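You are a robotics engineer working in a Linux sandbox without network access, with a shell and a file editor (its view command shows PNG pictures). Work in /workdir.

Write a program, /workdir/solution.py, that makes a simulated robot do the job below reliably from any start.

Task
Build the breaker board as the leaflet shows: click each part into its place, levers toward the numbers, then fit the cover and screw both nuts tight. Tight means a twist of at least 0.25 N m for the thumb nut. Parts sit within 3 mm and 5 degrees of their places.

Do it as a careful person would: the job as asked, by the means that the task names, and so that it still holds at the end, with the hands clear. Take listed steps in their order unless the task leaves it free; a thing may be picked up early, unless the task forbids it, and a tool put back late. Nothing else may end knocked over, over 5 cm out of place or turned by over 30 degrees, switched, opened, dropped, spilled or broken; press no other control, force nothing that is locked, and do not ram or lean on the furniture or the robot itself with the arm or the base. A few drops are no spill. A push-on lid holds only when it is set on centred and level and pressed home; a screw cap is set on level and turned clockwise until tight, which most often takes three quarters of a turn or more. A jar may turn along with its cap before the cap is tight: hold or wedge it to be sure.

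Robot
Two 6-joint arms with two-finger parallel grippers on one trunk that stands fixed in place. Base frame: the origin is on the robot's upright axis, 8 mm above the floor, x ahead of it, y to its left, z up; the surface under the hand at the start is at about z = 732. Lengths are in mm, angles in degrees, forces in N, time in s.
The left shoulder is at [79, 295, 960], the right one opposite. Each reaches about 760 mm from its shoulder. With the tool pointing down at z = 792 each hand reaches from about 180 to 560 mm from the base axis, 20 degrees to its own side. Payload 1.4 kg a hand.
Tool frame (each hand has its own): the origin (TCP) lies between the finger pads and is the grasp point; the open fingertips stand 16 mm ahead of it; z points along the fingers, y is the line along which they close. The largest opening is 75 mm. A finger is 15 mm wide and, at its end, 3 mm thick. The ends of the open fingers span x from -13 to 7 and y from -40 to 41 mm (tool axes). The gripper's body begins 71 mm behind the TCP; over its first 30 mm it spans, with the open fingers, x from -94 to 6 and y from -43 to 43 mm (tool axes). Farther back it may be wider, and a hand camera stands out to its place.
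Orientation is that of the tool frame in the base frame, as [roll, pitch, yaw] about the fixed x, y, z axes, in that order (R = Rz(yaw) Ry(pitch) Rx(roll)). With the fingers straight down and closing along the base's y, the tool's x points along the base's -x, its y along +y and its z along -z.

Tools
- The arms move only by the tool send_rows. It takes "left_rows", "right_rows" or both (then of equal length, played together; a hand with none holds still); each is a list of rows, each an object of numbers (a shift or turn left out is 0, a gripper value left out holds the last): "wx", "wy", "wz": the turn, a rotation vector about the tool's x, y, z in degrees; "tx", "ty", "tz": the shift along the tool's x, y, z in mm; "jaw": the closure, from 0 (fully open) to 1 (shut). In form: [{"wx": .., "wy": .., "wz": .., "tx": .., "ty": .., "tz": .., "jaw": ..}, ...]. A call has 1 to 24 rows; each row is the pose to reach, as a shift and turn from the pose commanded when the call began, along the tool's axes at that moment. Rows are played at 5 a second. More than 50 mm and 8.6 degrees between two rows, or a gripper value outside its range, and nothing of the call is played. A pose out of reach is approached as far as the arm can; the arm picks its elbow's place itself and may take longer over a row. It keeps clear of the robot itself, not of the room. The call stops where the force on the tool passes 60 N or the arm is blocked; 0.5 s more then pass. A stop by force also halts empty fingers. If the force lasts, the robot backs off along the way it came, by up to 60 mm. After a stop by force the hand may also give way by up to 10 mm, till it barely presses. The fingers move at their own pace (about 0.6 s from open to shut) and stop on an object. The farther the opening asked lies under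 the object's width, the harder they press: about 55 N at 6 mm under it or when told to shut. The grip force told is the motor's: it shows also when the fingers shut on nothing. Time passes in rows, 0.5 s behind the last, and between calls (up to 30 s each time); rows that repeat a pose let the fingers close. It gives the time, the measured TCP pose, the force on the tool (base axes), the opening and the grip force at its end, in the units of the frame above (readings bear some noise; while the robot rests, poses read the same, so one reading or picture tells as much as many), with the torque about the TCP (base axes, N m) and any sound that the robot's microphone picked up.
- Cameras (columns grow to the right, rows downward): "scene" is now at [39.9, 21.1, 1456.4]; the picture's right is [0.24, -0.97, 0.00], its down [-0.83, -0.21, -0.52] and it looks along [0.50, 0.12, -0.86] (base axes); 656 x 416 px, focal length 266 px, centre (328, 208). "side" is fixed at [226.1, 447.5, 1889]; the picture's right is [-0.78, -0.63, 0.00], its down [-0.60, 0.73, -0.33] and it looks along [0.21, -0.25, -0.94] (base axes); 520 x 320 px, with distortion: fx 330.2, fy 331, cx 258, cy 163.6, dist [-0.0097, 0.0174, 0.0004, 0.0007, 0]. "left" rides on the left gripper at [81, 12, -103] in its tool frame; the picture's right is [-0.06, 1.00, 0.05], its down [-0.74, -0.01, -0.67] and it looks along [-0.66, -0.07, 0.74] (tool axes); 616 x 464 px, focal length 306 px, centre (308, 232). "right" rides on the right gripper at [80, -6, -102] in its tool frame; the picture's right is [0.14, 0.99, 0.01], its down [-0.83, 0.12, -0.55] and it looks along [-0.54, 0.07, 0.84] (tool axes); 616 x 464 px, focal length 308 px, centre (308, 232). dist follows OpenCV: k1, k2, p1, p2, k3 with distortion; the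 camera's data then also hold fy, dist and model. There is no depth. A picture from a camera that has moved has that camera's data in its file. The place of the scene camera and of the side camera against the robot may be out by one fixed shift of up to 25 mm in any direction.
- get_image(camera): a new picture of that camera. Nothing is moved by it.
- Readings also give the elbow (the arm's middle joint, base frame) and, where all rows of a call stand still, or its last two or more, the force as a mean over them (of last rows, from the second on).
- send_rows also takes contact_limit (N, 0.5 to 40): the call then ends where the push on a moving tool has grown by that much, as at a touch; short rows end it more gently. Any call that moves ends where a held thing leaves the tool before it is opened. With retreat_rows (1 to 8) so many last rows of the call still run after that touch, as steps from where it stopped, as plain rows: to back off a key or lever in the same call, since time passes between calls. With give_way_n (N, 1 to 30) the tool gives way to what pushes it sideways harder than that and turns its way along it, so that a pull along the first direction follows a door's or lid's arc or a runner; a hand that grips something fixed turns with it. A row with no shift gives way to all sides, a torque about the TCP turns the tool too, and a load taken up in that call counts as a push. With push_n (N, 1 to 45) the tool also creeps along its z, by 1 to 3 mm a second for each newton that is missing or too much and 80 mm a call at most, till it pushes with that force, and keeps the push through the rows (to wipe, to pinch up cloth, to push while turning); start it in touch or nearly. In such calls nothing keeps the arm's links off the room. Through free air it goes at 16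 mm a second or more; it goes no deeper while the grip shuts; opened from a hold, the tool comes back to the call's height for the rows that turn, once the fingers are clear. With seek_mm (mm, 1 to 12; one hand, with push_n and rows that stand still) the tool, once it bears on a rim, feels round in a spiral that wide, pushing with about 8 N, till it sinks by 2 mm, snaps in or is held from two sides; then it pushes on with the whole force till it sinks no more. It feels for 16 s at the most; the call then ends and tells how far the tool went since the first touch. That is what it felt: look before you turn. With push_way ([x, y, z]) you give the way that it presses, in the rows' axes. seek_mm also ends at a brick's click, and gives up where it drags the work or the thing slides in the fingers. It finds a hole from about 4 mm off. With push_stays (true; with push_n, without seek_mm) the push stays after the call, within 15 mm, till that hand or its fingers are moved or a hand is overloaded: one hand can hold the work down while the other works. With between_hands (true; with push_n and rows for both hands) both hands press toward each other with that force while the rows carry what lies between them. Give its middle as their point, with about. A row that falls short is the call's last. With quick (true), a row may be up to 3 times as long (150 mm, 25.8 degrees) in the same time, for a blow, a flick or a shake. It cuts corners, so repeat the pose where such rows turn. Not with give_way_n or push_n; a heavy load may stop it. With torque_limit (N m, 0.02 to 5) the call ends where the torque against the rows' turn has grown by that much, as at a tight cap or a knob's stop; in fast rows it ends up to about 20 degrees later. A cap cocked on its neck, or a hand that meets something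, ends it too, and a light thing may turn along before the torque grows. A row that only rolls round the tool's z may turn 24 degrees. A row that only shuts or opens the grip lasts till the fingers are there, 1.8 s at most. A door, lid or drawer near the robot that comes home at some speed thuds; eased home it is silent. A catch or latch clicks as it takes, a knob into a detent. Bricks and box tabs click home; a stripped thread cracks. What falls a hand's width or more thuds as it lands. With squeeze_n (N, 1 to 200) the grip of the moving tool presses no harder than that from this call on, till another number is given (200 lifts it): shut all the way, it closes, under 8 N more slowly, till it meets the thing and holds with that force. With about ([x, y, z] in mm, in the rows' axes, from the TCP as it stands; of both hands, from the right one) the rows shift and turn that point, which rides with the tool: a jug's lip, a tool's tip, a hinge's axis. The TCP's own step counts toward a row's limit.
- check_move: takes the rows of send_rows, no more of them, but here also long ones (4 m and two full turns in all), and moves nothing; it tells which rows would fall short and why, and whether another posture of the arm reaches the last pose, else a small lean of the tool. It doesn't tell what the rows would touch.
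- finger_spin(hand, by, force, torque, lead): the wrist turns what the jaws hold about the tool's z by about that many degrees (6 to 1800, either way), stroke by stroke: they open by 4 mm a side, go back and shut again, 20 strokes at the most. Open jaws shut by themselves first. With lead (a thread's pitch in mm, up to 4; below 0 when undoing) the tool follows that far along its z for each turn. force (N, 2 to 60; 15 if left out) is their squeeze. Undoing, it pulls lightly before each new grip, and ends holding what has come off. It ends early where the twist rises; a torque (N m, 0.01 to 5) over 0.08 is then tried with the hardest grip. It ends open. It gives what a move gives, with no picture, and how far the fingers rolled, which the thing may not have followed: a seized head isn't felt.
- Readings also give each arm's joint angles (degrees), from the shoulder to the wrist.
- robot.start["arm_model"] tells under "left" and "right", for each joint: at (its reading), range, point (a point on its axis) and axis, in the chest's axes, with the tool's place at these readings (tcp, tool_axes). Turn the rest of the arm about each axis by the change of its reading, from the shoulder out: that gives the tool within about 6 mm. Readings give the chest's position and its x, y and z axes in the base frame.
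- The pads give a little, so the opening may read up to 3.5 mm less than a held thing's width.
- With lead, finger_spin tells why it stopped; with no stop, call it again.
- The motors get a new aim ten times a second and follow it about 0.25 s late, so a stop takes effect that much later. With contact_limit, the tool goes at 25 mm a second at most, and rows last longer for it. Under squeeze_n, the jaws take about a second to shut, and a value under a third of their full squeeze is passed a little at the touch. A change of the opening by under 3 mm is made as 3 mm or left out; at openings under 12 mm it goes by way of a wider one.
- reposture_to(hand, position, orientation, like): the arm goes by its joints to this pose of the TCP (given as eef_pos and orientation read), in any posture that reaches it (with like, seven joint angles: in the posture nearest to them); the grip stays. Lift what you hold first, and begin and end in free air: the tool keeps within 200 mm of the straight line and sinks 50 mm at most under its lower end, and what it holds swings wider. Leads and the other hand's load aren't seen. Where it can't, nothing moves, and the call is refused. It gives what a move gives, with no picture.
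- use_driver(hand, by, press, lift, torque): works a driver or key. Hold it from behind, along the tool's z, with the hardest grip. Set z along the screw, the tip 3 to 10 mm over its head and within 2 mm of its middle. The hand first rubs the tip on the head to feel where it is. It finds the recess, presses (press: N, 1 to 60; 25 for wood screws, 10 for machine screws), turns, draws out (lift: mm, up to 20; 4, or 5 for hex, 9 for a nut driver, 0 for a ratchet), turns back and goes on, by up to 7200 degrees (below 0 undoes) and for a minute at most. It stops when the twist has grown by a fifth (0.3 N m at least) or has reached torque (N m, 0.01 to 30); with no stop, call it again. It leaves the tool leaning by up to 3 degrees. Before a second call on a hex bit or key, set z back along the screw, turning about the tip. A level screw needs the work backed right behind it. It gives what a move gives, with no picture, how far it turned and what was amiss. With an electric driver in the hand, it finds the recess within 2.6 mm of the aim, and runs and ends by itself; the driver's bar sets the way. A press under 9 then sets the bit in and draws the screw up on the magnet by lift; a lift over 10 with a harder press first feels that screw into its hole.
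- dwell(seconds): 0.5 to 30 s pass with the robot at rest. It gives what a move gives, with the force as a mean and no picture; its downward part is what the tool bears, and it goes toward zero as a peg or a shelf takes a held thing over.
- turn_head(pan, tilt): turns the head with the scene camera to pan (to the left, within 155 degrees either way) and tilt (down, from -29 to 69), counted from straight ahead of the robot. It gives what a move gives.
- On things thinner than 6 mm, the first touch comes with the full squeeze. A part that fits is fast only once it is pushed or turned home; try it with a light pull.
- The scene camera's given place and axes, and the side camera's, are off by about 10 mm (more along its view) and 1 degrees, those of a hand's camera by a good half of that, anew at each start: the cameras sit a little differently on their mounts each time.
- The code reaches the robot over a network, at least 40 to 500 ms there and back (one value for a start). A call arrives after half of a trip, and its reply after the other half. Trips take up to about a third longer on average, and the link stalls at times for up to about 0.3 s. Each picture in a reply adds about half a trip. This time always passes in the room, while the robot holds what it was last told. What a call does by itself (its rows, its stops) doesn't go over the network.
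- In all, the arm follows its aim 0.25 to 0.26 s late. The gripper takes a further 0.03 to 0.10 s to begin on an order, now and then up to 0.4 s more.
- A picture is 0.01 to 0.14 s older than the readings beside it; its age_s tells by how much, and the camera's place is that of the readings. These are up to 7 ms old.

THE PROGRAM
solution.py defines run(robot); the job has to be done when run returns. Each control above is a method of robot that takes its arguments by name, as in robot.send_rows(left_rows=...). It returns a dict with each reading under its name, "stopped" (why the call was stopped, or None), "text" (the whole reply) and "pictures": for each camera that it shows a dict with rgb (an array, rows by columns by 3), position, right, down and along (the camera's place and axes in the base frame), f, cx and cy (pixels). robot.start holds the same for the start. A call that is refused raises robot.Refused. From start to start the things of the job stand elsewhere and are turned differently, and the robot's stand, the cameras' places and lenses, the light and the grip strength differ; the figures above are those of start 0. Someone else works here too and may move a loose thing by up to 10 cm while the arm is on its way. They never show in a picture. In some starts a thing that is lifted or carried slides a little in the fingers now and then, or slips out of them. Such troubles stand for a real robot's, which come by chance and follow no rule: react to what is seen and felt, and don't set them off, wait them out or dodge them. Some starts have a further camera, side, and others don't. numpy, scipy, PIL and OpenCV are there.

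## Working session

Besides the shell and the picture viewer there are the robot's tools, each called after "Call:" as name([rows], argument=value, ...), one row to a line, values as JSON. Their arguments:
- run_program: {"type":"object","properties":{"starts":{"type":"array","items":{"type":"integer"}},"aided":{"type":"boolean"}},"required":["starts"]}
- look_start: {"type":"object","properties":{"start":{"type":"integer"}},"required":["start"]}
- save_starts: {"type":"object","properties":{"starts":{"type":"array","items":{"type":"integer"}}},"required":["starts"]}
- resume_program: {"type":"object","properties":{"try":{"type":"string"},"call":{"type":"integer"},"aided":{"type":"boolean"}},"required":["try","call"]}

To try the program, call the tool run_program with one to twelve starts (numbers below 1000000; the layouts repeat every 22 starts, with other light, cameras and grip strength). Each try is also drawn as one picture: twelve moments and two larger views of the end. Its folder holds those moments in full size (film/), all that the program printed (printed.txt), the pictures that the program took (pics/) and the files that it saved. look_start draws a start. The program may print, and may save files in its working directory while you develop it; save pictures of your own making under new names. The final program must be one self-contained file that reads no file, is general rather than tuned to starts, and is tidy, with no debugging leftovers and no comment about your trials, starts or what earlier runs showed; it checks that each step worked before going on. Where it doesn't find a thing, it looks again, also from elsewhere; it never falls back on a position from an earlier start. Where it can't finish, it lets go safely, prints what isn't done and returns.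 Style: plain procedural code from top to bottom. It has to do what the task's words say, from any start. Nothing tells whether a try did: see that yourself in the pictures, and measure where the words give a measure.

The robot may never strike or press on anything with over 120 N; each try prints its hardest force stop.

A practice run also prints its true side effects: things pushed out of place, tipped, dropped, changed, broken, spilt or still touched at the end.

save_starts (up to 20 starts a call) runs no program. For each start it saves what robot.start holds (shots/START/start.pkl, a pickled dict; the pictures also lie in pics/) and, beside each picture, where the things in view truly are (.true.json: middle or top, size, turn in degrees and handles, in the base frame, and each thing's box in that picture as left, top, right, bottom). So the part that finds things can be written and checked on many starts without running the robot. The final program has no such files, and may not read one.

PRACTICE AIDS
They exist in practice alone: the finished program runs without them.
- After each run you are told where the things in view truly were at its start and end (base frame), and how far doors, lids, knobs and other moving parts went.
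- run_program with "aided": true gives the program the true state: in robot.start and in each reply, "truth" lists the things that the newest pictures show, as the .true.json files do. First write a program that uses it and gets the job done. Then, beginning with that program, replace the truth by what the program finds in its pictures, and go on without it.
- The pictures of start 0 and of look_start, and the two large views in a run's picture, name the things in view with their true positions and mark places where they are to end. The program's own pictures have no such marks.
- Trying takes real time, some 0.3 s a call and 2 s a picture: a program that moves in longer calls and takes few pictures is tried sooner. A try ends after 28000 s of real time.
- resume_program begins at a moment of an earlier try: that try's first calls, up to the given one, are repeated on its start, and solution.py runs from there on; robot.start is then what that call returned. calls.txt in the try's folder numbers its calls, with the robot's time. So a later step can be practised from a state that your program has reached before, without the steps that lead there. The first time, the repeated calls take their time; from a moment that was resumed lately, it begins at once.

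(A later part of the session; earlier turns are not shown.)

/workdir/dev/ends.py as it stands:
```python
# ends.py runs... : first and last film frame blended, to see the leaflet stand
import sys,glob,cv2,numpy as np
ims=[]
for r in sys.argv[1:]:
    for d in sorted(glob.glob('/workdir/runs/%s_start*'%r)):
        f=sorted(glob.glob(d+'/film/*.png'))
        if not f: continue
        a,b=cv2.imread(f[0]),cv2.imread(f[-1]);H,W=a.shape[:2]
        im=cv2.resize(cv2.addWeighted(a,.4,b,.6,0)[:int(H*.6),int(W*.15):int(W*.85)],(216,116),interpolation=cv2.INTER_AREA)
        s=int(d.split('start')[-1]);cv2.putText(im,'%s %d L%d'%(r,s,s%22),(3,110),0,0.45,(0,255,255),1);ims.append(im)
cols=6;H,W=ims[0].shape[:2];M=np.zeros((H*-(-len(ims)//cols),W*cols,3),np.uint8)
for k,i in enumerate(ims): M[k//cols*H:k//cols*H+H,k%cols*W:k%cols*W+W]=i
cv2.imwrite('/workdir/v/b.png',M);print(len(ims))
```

Call:
run_program(starts=[405208,105921,202272,893118,892433,4754])

```text
start 405208: the program ran to its end; ended at 2200 s after 1445 calls; force stops 0; side effects: none; picture: runs/041_start405208/film.png
truly, at the start (base frame, mm): breaker board back plate middle [519.0, 165.0, 782.0], turned -81.0 degrees; breaker board cover middle [522.0, 530.0, 780.0], turned 83.0 degrees; main switch middle [307.0, 582.0, 765.0], turned 13.0 degrees; earth leakage unit middle [425.0, -286.0, 765.0], turned 12.0 degrees; surge arrester middle [687.0, -221.0, 783.0], turned -62.0 degrees; stove circuit breaker middle [348.0, 379.0, 783.0], turned 127.0 degrees; geyser circuit breaker middle [570.0, -153.0, 783.0], turned -45.0 degrees; plug circuit breaker middle [259.0, 273.0, 783.0], turned 98.0 degrees; plug circuit breaker middle [541.0, -63.0, 783.0], turned 139.0 degrees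; light circuit breaker middle [593.0, -358.0, 783.0], turned 113.0 degrees; light circuit breaker middle [560.0, -234.0, 783.0], turned -108.0 degrees; blanking module middle [245.0, 377.0, 754.0], turned 153.0 degrees; neutral bar middle [378.0, 122.0, 751.0], turned -37.0 degrees; earth bar middle [349.0, 274.0, 751.0], turned 119.0 degrees; thumb nut middle [443.0, -132.0, 753.0], turned -109.0 degrees; thumb nut middle [373.0, -20.0, 753.0], turned 164.0 degrees
truly, at the end (base frame, mm): breaker board back plate middle [351.0, 25.0, 782.0], turned -81.0 degrees; breaker board cover middle [351.0, 25.0, 787.0], turned -81.0 degrees; main switch middle [323.0, 127.0, 791.0], turned -81.0 degrees; earth leakage unit middle [329.0, 85.0, 791.0], turned -81.0 degrees; surge arrester middle [334.0, 54.0, 791.0], turned -81.0 degrees; stove circuit breaker middle [337.0, 33.0, 791.0], turned -81.0 degrees; geyser circuit breaker middle [341.0, 13.0, 791.0], turned -81.0 degrees; plug circuit breaker middle [347.0, -29.0, 791.0], turned -81.0 degrees; plug circuit breaker middle [344.0, -8.0, 791.0], turned -81.0 degrees; light circuit breaker middle [354.0, -70.0, 791.0], turned -81.0 degrees; light circuit breaker middle [350.0, -49.0, 791.0], turned -81.0 degrees; blanking module middle [357.0, -90.0, 786.0], turned 99.0 degrees; neutral bar middle [394.0, 95.0, 766.0], turned 99.0 degrees; earth bar middle [413.0, -29.0, 766.0], turned 99.0 degrees; thumb nut middle [361.0, -118.0, 811.0], turned 59.0 degrees; thumb nut middle [317.0, 164.0, 811.0], turned -28.0 degrees
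The board is built.

start 105921: the program ran to its end; ended at 2476 s after 1256 calls; force stops 0; side effects: none; picture: runs/041_start105921/film.png
truly, at the start (base frame, mm): breaker board back plate middle [560.0, 77.0, 773.0], turned -90.0 degrees; breaker board cover middle [557.0, 409.0, 771.0], turned -88.0 degrees; main switch middle [262.0, 534.0, 757.0], turned 140.0 degrees; earth leakage unit middle [475.0, -271.0, 757.0], turned 91.0 degrees; surge arrester middle [676.0, -115.0, 773.0], turned 108.0 degrees; stove circuit breaker middle [565.0, -396.0, 773.0], turned 88.0 degrees; geyser circuit breaker middle [414.0, 273.0, 773.0], turned 107.0 degrees; plug circuit breaker middle [537.0, -148.0, 773.0], turned 114.0 degrees; plug circuit breaker middle [308.0, 305.0, 773.0], turned -94.0 degrees; light circuit breaker middle [635.0, -207.0, 773.0], turned -104.0 degrees; light circuit breaker middle [653.0, -292.0, 773.0], turned -64.0 degrees; blanking module middle [286.0, 395.0, 747.0], turned -158.0 degrees; neutral bar middle [324.0, 154.0, 744.0], turned 65.0 degrees; earth bar middle [357.0, -114.0, 744.0], turned 135.0 degrees; thumb nut middle [545.0, -274.0, 746.0], turned 6.0 degrees; thumb nut middle [446.0, -83.0, 746.0], turned 80.0 degrees
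truly, at the end (base frame, mm): breaker board back plate middle [391.0, -6.0, 773.0], turned -93.0 degrees; breaker board cover middle [391.0, -6.0, 777.0], turned -93.0 degrees; main switch middle [384.0, 90.0, 781.0], turned -93.0 degrees; earth leakage unit middle [382.0, 52.0, 781.0], turned -93.0 degrees; surge arrester middle [381.0, 23.0, 781.0], turned -93.0 degrees; stove circuit breaker middle [380.0, 4.0, 781.0], turned -93.0 degrees; geyser circuit breaker middle [379.0, -15.0, 781.0], turned -93.0 degrees; plug circuit breaker middle [378.0, -34.0, 781.0], turned -93.0 degrees; plug circuit breaker middle [377.0, -53.0, 781.0], turned -93.0 degrees; light circuit breaker middle [376.0, -72.0, 781.0], turned -93.0 degrees; light circuit breaker middle [375.0, -91.0, 781.0], turned -93.0 degrees; blanking module middle [374.0, -111.0, 776.0], turned 87.0 degrees; neutral bar middle [442.0, 49.0, 758.0], turned 87.0 degrees; earth bar middle [436.0, -66.0, 758.0], turned 88.0 degrees; thumb nut middle [386.0, 124.0, 799.0], turned -20.0 degrees; thumb nut middle [373.0, -135.0, 799.0], turned -64.0 degrees
The board is built.

start 202272: the program ran to its end; ended at 2808 s after 1583 calls; force stops 0; side effects: none; picture: runs/041_start202272/film.png
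truly, at the start (base frame, mm): breaker board back plate middle [519.0, 139.0, 778.0], turned -67.0 degrees; breaker board cover middle [619.0, 536.0, 776.0], turned -140.0 degrees; main switch middle [669.0, -117.0, 762.0], turned 125.0 degrees; earth leakage unit middle [374.0, 548.0, 762.0], turned -74.0 degrees; surge arrester middle [710.0, -307.0, 779.0], turned -70.0 degrees; stove circuit breaker middle [635.0, -236.0, 779.0], turned -82.0 degrees; geyser circuit breaker middle [546.0, -55.0, 779.0], turned -80.0 degrees; plug circuit breaker middle [441.0, 318.0, 779.0], turned 108.0 degrees; plug circuit breaker middle [560.0, -181.0, 779.0], turned -66.0 degrees; light circuit breaker middle [316.0, 339.0, 779.0], turned 113.0 degrees; light circuit breaker middle [384.0, -289.0, 779.0], turned -106.0 degrees; blanking module middle [396.0, 406.0, 752.0], turned -108.0 degrees; neutral bar middle [354.0, 102.0, 750.0], turned -99.0 degrees; earth bar middle [416.0, -51.0, 750.0], turned -144.0 degrees; thumb nut middle [492.0, -219.0, 751.0], turned 37.0 degrees; thumb nut middle [371.0, 38.0, 751.0], turned 3.0 degrees
truly, at the end (base frame, mm): breaker board back plate middle [383.0, 2.0, 778.0], turned -92.0 degrees; breaker board cover middle [384.0, 3.0, 782.0], turned -92.0 degrees; main switch middle [375.0, 98.0, 786.0], turned -92.0 degrees; earth leakage unit middle [374.0, 60.0, 786.0], turned -92.0 degrees; surge arrester middle [373.0, 31.0, 786.0], turned -92.0 degrees; stove circuit breaker middle [372.0, 12.0, 786.0], turned -92.0 degrees; geyser circuit breaker middle [372.0, -7.0, 786.0], turned -92.0 degrees; plug circuit breaker middle [371.0, -26.0, 786.0], turned -92.0 degrees; plug circuit breaker middle [371.0, -45.0, 786.0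], turned -91.0 degrees; light circuit breaker middle [369.0, -83.0, 786.0], turned -92.0 degrees; light circuit breaker middle [370.0, -64.0, 786.0], turned -92.0 degrees; blanking module middle [369.0, -102.0, 782.0], turned 89.0 degrees; neutral bar middle [433.0, 58.0, 763.0], turned 88.0 degrees; earth bar middle [430.0, -56.0, 763.0], turned 88.0 degrees; thumb nut middle [368.0, -127.0, 805.0], turned 166.0 degrees; thumb nut middle [376.0, 133.0, 805.0], turned -167.0 degrees
The board is built.

start 893118: the program ran to its end; ended at 2374 s after 1393 calls; force stops 0; side effects: none; picture: runs/041_start893118/film.png
truly, at the start (base frame, mm): breaker board back plate middle [625.0, -6.0, 769.0], turned -118.0 degrees; breaker board cover middle [644.0, 333.0, 768.0], turned -103.0 degrees; main switch middle [415.0, -375.0, 753.0], turned -62.0 degrees; earth leakage unit middle [527.0, 398.0, 753.0], turned 161.0 degrees; surge arrester middle [423.0, -453.0, 770.0], turned -111.0 degrees; stove circuit breaker middle [413.0, 103.0, 770.0], turned 74.0 degrees; geyser circuit breaker middle [441.0, -265.0, 770.0], turned -96.0 degrees; plug circuit breaker middle [657.0, -286.0, 770.0], turned -65.0 degrees; plug circuit breaker middle [629.0, -410.0, 770.0], turned -93.0 degrees; light circuit breaker middle [361.0, 218.0, 770.0], turned 61.0 degrees; light circuit breaker middle [615.0, -208.0, 770.0], turned -80.0 degrees; blanking module middle [389.0, 312.0, 744.0], turned 2.0 degrees; neutral bar middle [292.0, -257.0, 741.0], turned 9.0 degrees; earth bar middle [365.0, -18.0, 741.0], turned 132.0 degrees; thumb nut middle [444.0, -97.0, 743.0], turned -143.0 degrees; thumb nut middle [415.0, 139.0, 743.0], turned 10.0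 degrees
truly, at the end (base frame, mm): breaker board back plate middle [360.0, 21.0, 769.0], turned -87.0 degrees; breaker board cover middle [360.0, 22.0, 773.0], turned -87.0 degrees; main switch middle [344.0, 114.0, 777.0], turned -87.0 degrees; earth leakage unit middle [346.0, 77.0, 777.0], turned -87.0 degrees; surge arrester middle [347.0, 48.0, 777.0], turned -87.0 degrees; stove circuit breaker middle [348.0, 30.0, 777.0], turned -87.0 degrees; geyser circuit breaker middle [349.0, 11.0, 777.0], turned -87.0 degrees; plug circuit breaker middle [351.0, -27.0, 777.0], turned -87.0 degrees; plug circuit breaker middle [350.0, -8.0, 777.0], turned -87.0 degrees; light circuit breaker middle [352.0, -46.0, 777.0], turned -87.0 degrees; light circuit breaker middle [353.0, -65.0, 777.0], turned -87.0 degrees; blanking module middle [354.0, -84.0, 773.0], turned -87.0 degrees; neutral bar middle [404.0, 80.0, 754.0], turned 93.0 degrees; earth bar middle [410.0, -33.0, 754.0], turned 93.0 degrees; thumb nut middle [355.0, -108.0, 795.0], turned -118.0 degrees; thumb nut middle [342.0, 148.0, 795.0], turned 120.0 degrees
The board is built.

start 892433: the program ran to its end; ended at 2152 s after 1226 calls; force stops 0; side effects: none; picture: runs/041_start892433/film.png
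truly, at the start (base frame, mm): breaker board back plate middle [514.0, 135.0, 780.0], turned -68.0 degrees; breaker board cover middle [465.0, 485.0, 779.0], turned -94.0 degrees; main switch middle [496.0, -396.0, 764.0], turned 41.0 degrees; earth leakage unit middle [191.0, 490.0, 764.0], turned -83.0 degrees; surge arrester middle [302.0, 327.0, 781.0], turned -100.0 degrees; stove circuit breaker middle [311.0, 366.0, 781.0], turned 88.0 degrees; geyser circuit breaker middle [470.0, -192.0, 781.0], turned -108.0 degrees; plug circuit breaker middle [574.0, -337.0, 781.0], turned 76.0 degrees; plug circuit breaker middle [514.0, -92.0, 781.0], turned 104.0 degrees; light circuit breaker middle [378.0, -318.0, 781.0], turned -133.0 degrees; light circuit breaker middle [569.0, -154.0, 781.0], turned 96.0 degrees; blanking module middle [325.0, 501.0, 754.0], turned 50.0 degrees; neutral bar middle [279.0, 205.0, 751.0], turned -120.0 degrees; earth bar middle [285.0, -170.0, 751.0], turned 148.0 degrees; thumb nut middle [567.0, -217.0, 752.0], turned 8.0 degrees; thumb nut middle [316.0, 37.0, 752.0], turned 81.0 degrees
truly, at the end (base frame, mm): breaker board back plate middle [319.0, 31.0, 780.0], turned -86.0 degrees; breaker board cover middle [319.0, 31.0, 785.0], turned -86.0 degrees; main switch middle [301.0, 130.0, 789.0], turned -86.0 degrees; earth leakage unit middle [304.0, 90.0, 789.0], turned -86.0 degrees; surge arrester middle [306.0, 60.0, 789.0], turned -86.0 degrees; stove circuit breaker middle [307.0, 40.0, 789.0], turned -86.0 degrees; geyser circuit breaker middle [308.0, 20.0, 789.0], turned -86.0 degrees; plug circuit breaker middle [310.0, 0.0, 789.0], turned -86.0 degrees; plug circuit breaker middle [311.0, -19.0, 789.0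], turned -86.0 degrees; light circuit breaker middle [312.0, -39.0, 789.0], turned -86.0 degrees; light circuit breaker middle [314.0, -59.0, 789.0], turned -86.0 degrees; blanking module middle [315.0, -79.0, 785.0], turned 94.0 degrees; neutral bar middle [365.0, 94.0, 765.0], turned 94.0 degrees; earth bar middle [373.0, -25.0, 765.0], turned 93.0 degrees; thumb nut middle [298.0, 166.0, 808.0], turned -138.0 degrees; thumb nut middle [317.0, -105.0, 808.0], turned -154.0 degrees
The board is built.

start 4754: the program ran to its end; ended at 2425 s after 1602 calls; force stops 1, the hardest at 60 N; side effects: none; picture: runs/041_start4754/film.png
truly, at the start (base frame, mm): breaker board back plate middle [581.0, 138.0, 783.0], turned -92.0 degrees; breaker board cover middle [724.0, 528.0, 782.0], turned -175.0 degrees; main switch middle [292.0, 555.0, 766.0], turned -34.0 degrees; earth leakage unit middle [383.0, -256.0, 766.0], turned 77.0 degrees; surge arrester middle [504.0, 345.0, 784.0], turned -69.0 degrees; stove circuit breaker middle [472.0, -367.0, 784.0], turned -78.0 degrees; geyser circuit breaker middle [586.0, -225.0, 784.0], turned 78.0 degrees; plug circuit breaker middle [504.0, -185.0, 784.0], turned 104.0 degrees; plug circuit breaker middle [597.0, -108.0, 784.0], turned -90.0 degrees; light circuit breaker middle [707.0, -219.0, 784.0], turned 94.0 degrees; light circuit breaker middle [443.0, 489.0, 784.0], turned 94.0 degrees; blanking module middle [387.0, 310.0, 756.0], turned -48.0 degrees; neutral bar middle [334.0, -25.0, 753.0], turned -127.0 degrees; earth bar middle [390.0, 108.0, 753.0], turned -103.0 degrees; thumb nut middle [500.0, -40.0, 755.0], turned -152.0 degrees; thumb nut middle [339.0, 158.0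, 755.0], turned -77.0 degrees
truly, at the end (base frame, mm): breaker board back plate middle [361.0, 10.0, 783.0], turned -94.0 degrees; breaker board cover middle [361.0, 11.0, 788.0], turned -94.0 degrees; main switch middle [356.0, 113.0, 792.0], turned -94.0 degrees; earth leakage unit middle [353.0, 72.0, 792.0], turned -94.0 degrees; surge arrester middle [351.0, 42.0, 792.0], turned -94.0 degrees; stove circuit breaker middle [350.0, 21.0, 792.0], turned -94.0 degrees; geyser circuit breaker middle [348.0, 1.0, 792.0], turned -94.0 degrees; plug circuit breaker middle [347.0, -20.0, 792.0], turned -94.0 degrees; plug circuit breaker middle [346.0, -40.0, 792.0], turned -94.0 degrees; light circuit breaker middle [343.0, -81.0, 792.0], turned -94.0 degrees; light circuit breaker middle [344.0, -60.0, 792.0], turned -94.0 degrees; blanking module middle [342.0, -101.0, 788.0], turned 87.0 degrees; neutral bar middle [416.0, 68.0, 768.0], turned -94.0 degrees; earth bar middle [408.0, -54.0, 768.0], turned 86.0 degrees; thumb nut middle [340.0, -128.0, 812.0], turned 146.0 degrees; thumb nut middle [358.0, 150.0, 812.0], turned 109.0 degrees
The board is built.
```

```bash
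cd /workdir && python3 dev/sm.py 041 | cut -c1-700; python3 dev/ends.py 041
```

```text
== 041_start105921 2458/2708 sura!r22:5@446 a.... ok nut!r22:7@923 a. T:True 32 nut!r30:12@1078 a. tq T:True 32
== 041_start202272 2791/3146 earb!r15:14@216 a. CUT( stops so far: 1  stopped in row 5 (left hand): the arm was blocked (hand on something ou) << @276>> earb!l22:6@293 a. CUT( stops so far: 2  stopped in row 4 (left hand): the arm was blocked (hand on something ou) << @329>> earb!l23:7@346 a. <<the earth bar didn't click @390>> earb!l23:8@407 a. CUT( stops so far: 3  stopped in row 5 (left hand): the arm was blocked (hand on something ou) << @442>> earl>l38:12@598 <<the earth leakage unit is the other way round @603>> cov!l23:10@1134 a. a. ok nut!l0:5@1197 a. tq T:True 36 nut!r15:7@1398 a. T:True 35
== 041_start405208 2186/2621 neul>l0:21@64 SLIP << @78>> sura~r52:7@547 gey>r38:12@668 SLIP << @684>> nut!r0:4@1073 a. tq T:True 41 nut!l7:5@1257 a. tq T:True 41
== 041_start4754 2410/2925 sura!l15:3@458 SLIP << @477>> sura>l23:22@487 SLIP << @500>> blan!l23:5@923 a. CUT( heard: snap  stops so far: 1, the hardest at 60 N  stopped in row 5 (left hand): the fo) << @955>> blan!l22:8@972 a.... a... ok cov!l7:10@1067 SLIP << @1082>> cov!l22:9@1112 a. a. ok nut!l0:4@1173 a. tq T:True 46 nut!l23:8@1394 a. tq T:True 42
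== 041_start892433 2136/2492 nut!r15:6@887 a. T:True 34 nut!r30:11@1064 a. tq T:True 34
== 041_start893118 2358/2781 plur>r53:13@639 SLIP << @656>> nut!l15:6@970 a. a. a. tq T:True 41 nut!r23:7@1181 a. tq T:True 42
6
```

View /workdir/v/b.png

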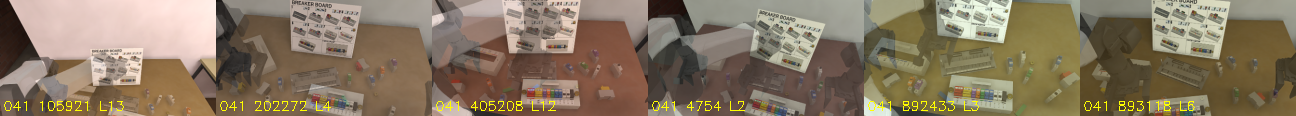

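```bash
cd /workdir && ls src dev && wc -l src/*
```

```text
dev:
P.json
armerr.py
base0.py
bench.py
build.py
calls.py
chk.py
cover.py
det.py
dims.py
downs.py
e1.py
e2.py
e3.py
e30.py
e4.py
e5.py
e6.py
e7.py
e8.py
ends.py
fin.py
fing.py
flip.py
full.py
hooks.py
hues.py
layouts.json
leaf.py
lg.sh
lib.py
maps.py
match.py
mont.py
near.py
nuts.py
off0.py
par.py
pl.sh
pl2.sh
plan.py
plan2.py
plan3.py
replay.py
res.sh
s2.sh
show.py
sm.py
st2.py
stand.py
strokes.py
sub.py
surv.py
tm.py
tr.py

src:
10_geometry.py
20_shapes.py
25_parts.py
30_vision.py
40_estimate.py
45_finding.py
50_motion.py
60_planning.py
70_handling.py
75_fitting.py
78_survey.py
80_job.py
90_begin.py
   165 src/10_geometry.py
    76 src/20_shapes.py
    99 src/25_parts.py
   234 src/30_vision.py
   261 src/40_estimate.py
   184 src/45_finding.py
   167 src/50_motion.py
   457 src/60_planning.py
   250 src/70_handling.py
   205 src/75_fitting.py
   176 src/78_survey.py
    81 src/80_job.py
    47 src/90_begin.py
  2402 total
```

```bash
cd /workdir && ls -d runs/041* 2>/dev/null || ls | head -50; d=$(find . -maxdepth 3 -type d -name '041_start202272' | head -1); echo $d; ls $d; cat $d/printed.txt | tail -30
```

```text
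runs/041_start105921
runs/041_start202272
runs/041_start405208
runs/041_start4754
runs/041_start892433
runs/041_start893118
./runs/041_start202272
calls.pkl
calls.txt
cp1017.pkl
cp1054.pkl
cp106.pkl
cp1081.pkl
cp1116.pkl
cp1134.pkl
cp1197.pkl
cp1237.pkl
cp130.pkl
cp1398.pkl
cp1429.pkl
cp163.pkl
cp216.pkl
cp293.pkl
cp32.pkl
cp346.pkl
cp407.pkl
cp459.pkl
cp506.pkl
cp535.pkl
cp56.pkl
cp563.pkl
cp598.pkl
cp611.pkl
cp637.pkl
cp685.pkl
cp711.pkl
cp751.pkl
cp777.pkl
cp81.pkl
cp814.pkl
cp851.pkl
cp891.pkl
cp918.pkl
cp961.pkl
cp993.pkl
film
film.png
log.txt
p0001.jpg
p0001.pkl
p0002.jpg
p0002.pkl
p0003.jpg
p0003.pkl
p0004.jpg
p0004.pkl
p0005.jpg
p0005.pkl
p0006.jpg
p0006.pkl
p0007.jpg
p0007.pkl
p0008.jpg
p0008.pkl
p0009.jpg
p0009.pkl
p0010.jpg
p0010.pkl
p0011.jpg
p0011.pkl
p0012.jpg
p0012.pkl
p0013.jpg
p0013.pkl
p0014.jpg
p0014.pkl
p0015.jpg
p0015.pkl
p0016.jpg
p0016.pkl
p0017.jpg
p0017.pkl
p0018.jpg
p0018.pkl
p0019.jpg
p0019.pkl
p0020.jpg
p0020.pkl
p0021.jpg
p0021.pkl
p0022.jpg
p0022.pkl
p0023.jpg
p0023.pkl
p0024.jpg
p0024.pkl
p0025.jpg
p0025.pkl
p0026.jpg
p0026.pkl
p0027.jpg
p0027.pkl
p0028.jpg
p0028.pkl
p0029.jpg
p0029.pkl
p0030.jpg
p0030.pkl
p0031.jpg
p0031.pkl
p0032.jpg
p0032.pkl
p0033.jpg
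p0033.pkl
p0034.jpg
p0034.pkl
p0035.jpg
p0035.pkl
p0036.jpg
p0036.pkl
p0037.jpg
p0037.pkl
p0038.jpg
p0038.pkl
p0039.jpg
p0039.pkl
p0040.jpg
p0040.pkl
p0041.jpg
p0041.pkl
p0042.jpg
p0042.pkl
p0043.jpg
p0043.pkl
p0044.jpg
p0044.pkl
p0045.jpg
p0045.pkl
p0046.jpg
p0046.pkl
p0047.jpg
p0047.pkl
p0048.jpg
p0048.pkl
p0049.jpg
p0049.pkl
p0050.jpg
p0050.pkl
p0051.jpg
p0051.pkl
p0052.jpg
p0052.pkl
p0053.jpg
p0053.pkl
p0054.jpg
p0054.pkl
p0055.jpg
p0055.pkl
p0056.jpg
p0056.pkl
p0057.jpg
p0057.pkl
p0058.jpg
p0058.pkl
p0059.jpg
p0059.pkl
p0060.jpg
p0060.pkl
p0061.jpg
p0061.pkl
p0062.jpg
p0062.pkl
p0063.jpg
p0063.pkl
p0064.jpg
p0064.pkl
p0065.jpg
p0065.pkl
p0066.jpg
p0066.pkl
p0067.jpg
p0067.pkl
p0068.jpg
p0068.pkl
p0069.jpg
p0069.pkl
p0070.jpg
p0070.pkl
p0071.jpg
p0071.pkl
p0072.jpg
p0072.pkl
p0073.jpg
p0073.pkl
p0074.jpg
p0074.pkl
p0075.jpg
p0075.pkl
p0076.jpg
p0076.pkl
p0077.jpg
p0077.pkl
p0078.jpg
p0078.pkl
p0079.jpg
p0079.pkl
p0080.jpg
p0080.pkl
p0081.jpg
p0081.pkl
p0082.jpg
p0082.pkl
p0083.jpg
p0083.pkl
p0084.jpg
p0084.pkl
p0085.jpg
p0085.pkl
p0086.jpg
p0086.pkl
p0087.jpg
p0087.pkl
p0088.jpg
p0088.pkl
p0089.jpg
p0089.pkl
p0090.jpg
p0090.pkl
p0091.jpg
p0091.pkl
p0092.jpg
p0092.pkl
p0093.jpg
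p0093.pkl
p0094.jpg
p0094.pkl
p0095.jpg
p0095.pkl
p0096.jpg
p0096.pkl
p0097.jpg
p0097.pkl
p0098.jpg
p0098.pkl
p0099.jpg
p0099.pkl
p0100.jpg
p0100.pkl
p0101.jpg
p0101.pkl
p0102.jpg
p0102.pkl
p0103.jpg
p0103.pkl
p0104.jpg
p0104.pkl
p0105.jpg
p0105.pkl
p0106.jpg
p0106.pkl
p0107.jpg
p0107.pkl
p0108.jpg
p0108.pkl
p0109.jpg
p0109.pkl
p0110.jpg
p0110.pkl
p0111.jpg
p0111.pkl
p0112.jpg
p0112.pkl
p0113.jpg
p0113.pkl
p0114.jpg
p0114.pkl
p0115.jpg
p0115.pkl
p0116.jpg
p0116.pkl
p0117.jpg
p0117.pkl
p0118.jpg
p0118.pkl
p0119.jpg
p0119.pkl
p0120.jpg
p0120.pkl
p0121.jpg
p0121.pkl
p0122.jpg
p0122.pkl
p0123.jpg
p0123.pkl
p0124.jpg
p0124.pkl
p0125.jpg
p0125.pkl
p0126.jpg
p0126.pkl
p0127.jpg
p0127.pkl
p0128.jpg
p0128.pkl
p0129.jpg
p0129.pkl
p0130.jpg
p0130.pkl
p0131.jpg
p0131.pkl
p0132.jpg
p0132.pkl
p0133.jpg
p0133.pkl
p0134.jpg
p0134.pkl
p0135.jpg
p0135.pkl
p0136.jpg
p0136.pkl
p0137.jpg
p0137.pkl
p0138.jpg
p0138.pkl
p0139.jpg
p0139.pkl
p0140.jpg
p0140.pkl
p0141.jpg
p0141.pkl
p0142.jpg
p0142.pkl
p0143.jpg
p0143.pkl
p0144.jpg
p0144.pkl
p0145.jpg
p0145.pkl
p0146.jpg
p0146.pkl
p0147.jpg
p0147.pkl
p0148.jpg
p0148.pkl
p0149.jpg
p0149.pkl
p0150.jpg
p0150.pkl
p0151.jpg
p0151.pkl
p0152.jpg
p0152.pkl
p0153.jpg
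p0153.pkl
p0154.jpg
p0154.pkl
p0155.jpg
p0155.pkl
p0156.jpg
p0156.pkl
p0157.jpg
p0157.pkl
p0158.jpg
p0158.pkl
p0159.jpg
p0159.pkl
p0160.jpg
p0160.pkl
p0161.jpg
p0161.pkl
p0162.jpg
p0162.pkl
p0163.jpg
p0163.pkl
p0164.jpg
p0164.pkl
p0165.jpg
p0165.pkl
p0166.jpg
p0166.pkl
p0167.jpg
p0167.pkl
p0168.jpg
p0168.pkl
p0169.jpg
p0169.pkl
p0170.jpg
p0170.pkl
p0171.jpg
p0171.pkl
p0172.jpg
p0172.pkl
p0173.jpg
p0173.pkl
p0174.jpg
p0174.pkl
p0175.jpg
p0175.pkl
p0176.jpg
p0176.pkl
p0177.jpg
p0177.pkl
p0178.jpg
p0178.pkl
p0179.jpg
p0179.pkl
p0180.jpg
p0180.pkl
p0181.jpg
p0181.pkl
p0182.jpg
p0182.pkl
p0183.jpg
p0183.pkl
p0184.jpg
p0184.pkl
p0185.jpg
p0185.pkl
p0186.jpg
p0186.pkl
p0187.jpg
p0187.pkl
p0188.jpg
p0188.pkl
p0189.jpg
p0189.pkl
p0190.jpg
p0190.pkl
p0191.jpg
p0191.pkl
p0192.jpg
p0192.pkl
p0193.jpg
p0193.pkl
p0194.jpg
p0194.pkl
p0195.jpg
p0195.pkl
p0196.jpg
p0196.pkl
p0197.jpg
p0197.pkl
p0198.jpg
p0198.pkl
p0199.jpg
p0199.pkl
p0200.jpg
p0200.pkl
p0201.jpg
p0201.pkl
p0202.jpg
p0202.pkl
p0203.jpg
p0203.pkl
p0204.jpg
p0204.pkl
p0205.jpg
p0205.pkl
p0206.jpg
p0206.pkl
p0207.jpg
p0207.pkl
p0208.jpg
p0208.pkl
p0209.jpg
p0209.pkl
p0210.jpg
p0210.pkl
p0211.jpg
p0211.pkl
p0212.jpg
p0212.pkl
p0213.jpg
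p0213.pkl
p0214.jpg
p0214.pkl
p0215.jpg
p0215.pkl
p0216.jpg
p0216.pkl
p0217.jpg
p0217.pkl
p0218.jpg
p0218.pkl
p0219.jpg
p0219.pkl
p0220.jpg
p0220.pkl
p0221.jpg
p0221.pkl
p0222.jpg
p0222.pkl
p0223.jpg
p0223.pkl
p0224.jpg
p0224.pkl
p0225.jpg
p0225.pkl
p0226.jpg
p0226.pkl
p0227.jpg
p0227.pkl
p0228.jpg
p0228.pkl
p0229.jpg
p0229.pkl
p0230.jpg
p0230.pkl
p0231.jpg
p0231.pkl
p0232.jpg
p0232.pkl
p0233.jpg
p0233.pkl
p0234.jpg
p0234.pkl
p0235.jpg
p0235.pkl
p0236.jpg
p0236.pkl
p0237.jpg
p0237.pkl
p0238.jpg
p0238.pkl
p0239.jpg
p0239.pkl
p0240.jpg
p0240.pkl
p0241.jpg
p0241.pkl
p0242.jpg
p0242.pkl
p0243.jpg
p0243.pkl
p0244.jpg
p0244.pkl
p0245.jpg
p0245.pkl
p0246.jpg
p0246.pkl
p0247.jpg
p0247.pkl
p0248.jpg
p0248.pkl
p0249.jpg
p0249.pkl
p0250.jpg
p0250.pkl
p0251.jpg
p0251.pkl
p0252.jpg
p0252.pkl
p0253.jpg
p0253.pkl
p0254.jpg
p0254.pkl
p0255.jpg
p0255.pkl
p0256.jpg
p0256.pkl
p0257.jpg
p0257.pkl
p0258.jpg
p0258.pkl
p0259.jpg
p0259.pkl
p0260.jpg
p0260.pkl
p0261.jpg
p0261.pkl
p0262.jpg
p0262.pkl
p0263.jpg
p0263.pkl
p0264.jpg
p0264.pkl
p0265.jpg
p0265.pkl
p0266.jpg
p0266.pkl
p0267.jpg
p0267.pkl
p0268.jpg
p0268.pkl
p0269.jpg
p0269.pkl
p0270.jpg
p0270.pkl
p0271.jpg
p0271.pkl
p0272.jpg
p0272.pkl
p0273.jpg
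p0273.pkl
p0274.jpg
p0274.pkl
p0275.jpg
p0275.pkl
p0276.jpg
p0276.pkl
p0277.jpg
p0277.pkl
p0278.jpg
p0278.pkl
p0279.jpg
p0279.pkl
p0280.jpg
p0280.pkl
p0281.jpg
p0281.pkl
p0282.jpg
p0282.pkl
p0283.jpg
p0283.pkl
p0284.jpg
p0284.pkl
p0285.jpg
p0285.pkl
p0286.jpg
p0286.pkl
p0287.jpg
p0287.pkl
p0288.jpg
p0288.pkl
p0289.jpg
p0289.pkl
p0290.jpg
p0290.pkl
p0291.jpg
p0291.pkl
p0292.jpg
p0292.pkl
p0293.jpg
p0293.pkl
p0294.jpg
p0294.pkl
p0295.jpg
p0295.pkl
p0296.jpg
p0296.pkl
p0297.jpg
p0297.pkl
p0298.jpg
p0298.pkl
p0299.jpg
p0299.pkl
p0300.jpg
p0300.pkl
p0301.jpg
p0301.pkl
p0302.jpg
p0302.pkl
p0303.jpg
p0303.pkl
p0304.jpg
p0304.pkl
p0305.jpg
p0305.pkl
p0306.jpg
p0306.pkl
p0307.jpg
p0307.pkl
p0308.jpg
p0308.pkl
p0309.jpg
p0309.pkl
p0310.jpg
p0310.pkl
p0311.jpg
p0311.pkl
p0312.jpg
p0312.pkl
p0313.jpg
p0313.pkl
p0314.jpg
p0314.pkl
p0315.jpg
p0315.pkl
p0316.jpg
p0316.pkl
p0317.jpg
p0317.pkl
p0318.jpg
p0318.pkl
p0319.jpg
p0319.pkl
p0320.jpg
p0320.pkl
p0321.jpg
p0321.pkl
p0322.jpg
p0322.pkl
p0323.jpg
p0323.pkl
p0324.jpg
p0324.pkl
p0325.jpg
p0325.pkl
p0326.jpg
p0326.pkl
p0327.jpg
p0327.pkl
p0328.jpg
p0328.pkl
p0329.jpg
p0329.pkl
p0330.jpg
p0330.pkl
p0331.jpg
p0331.pkl
p0332.jpg
p0332.pkl
p0333.jpg
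p0333.pkl
p0334.jpg
p0334.pkl
p0335.jpg
p0335.pkl
p0336.jpg
p0336.pkl
p0337.jpg
p0337.pkl
p0338.jpg
p0338.pkl
p0339.jpg
p0339.pkl
p0340.jpg
p0340.pkl
p0341.jpg
p0341.pkl
p0342.jpg
p0342.pkl
p0343.jpg
p0343.pkl
p0344.jpg
p0344.pkl
p0345.jpg
p0345.pkl
p0346.jpg
p0346.pkl
pics
printed.txt
solution.py
The board is built.
```

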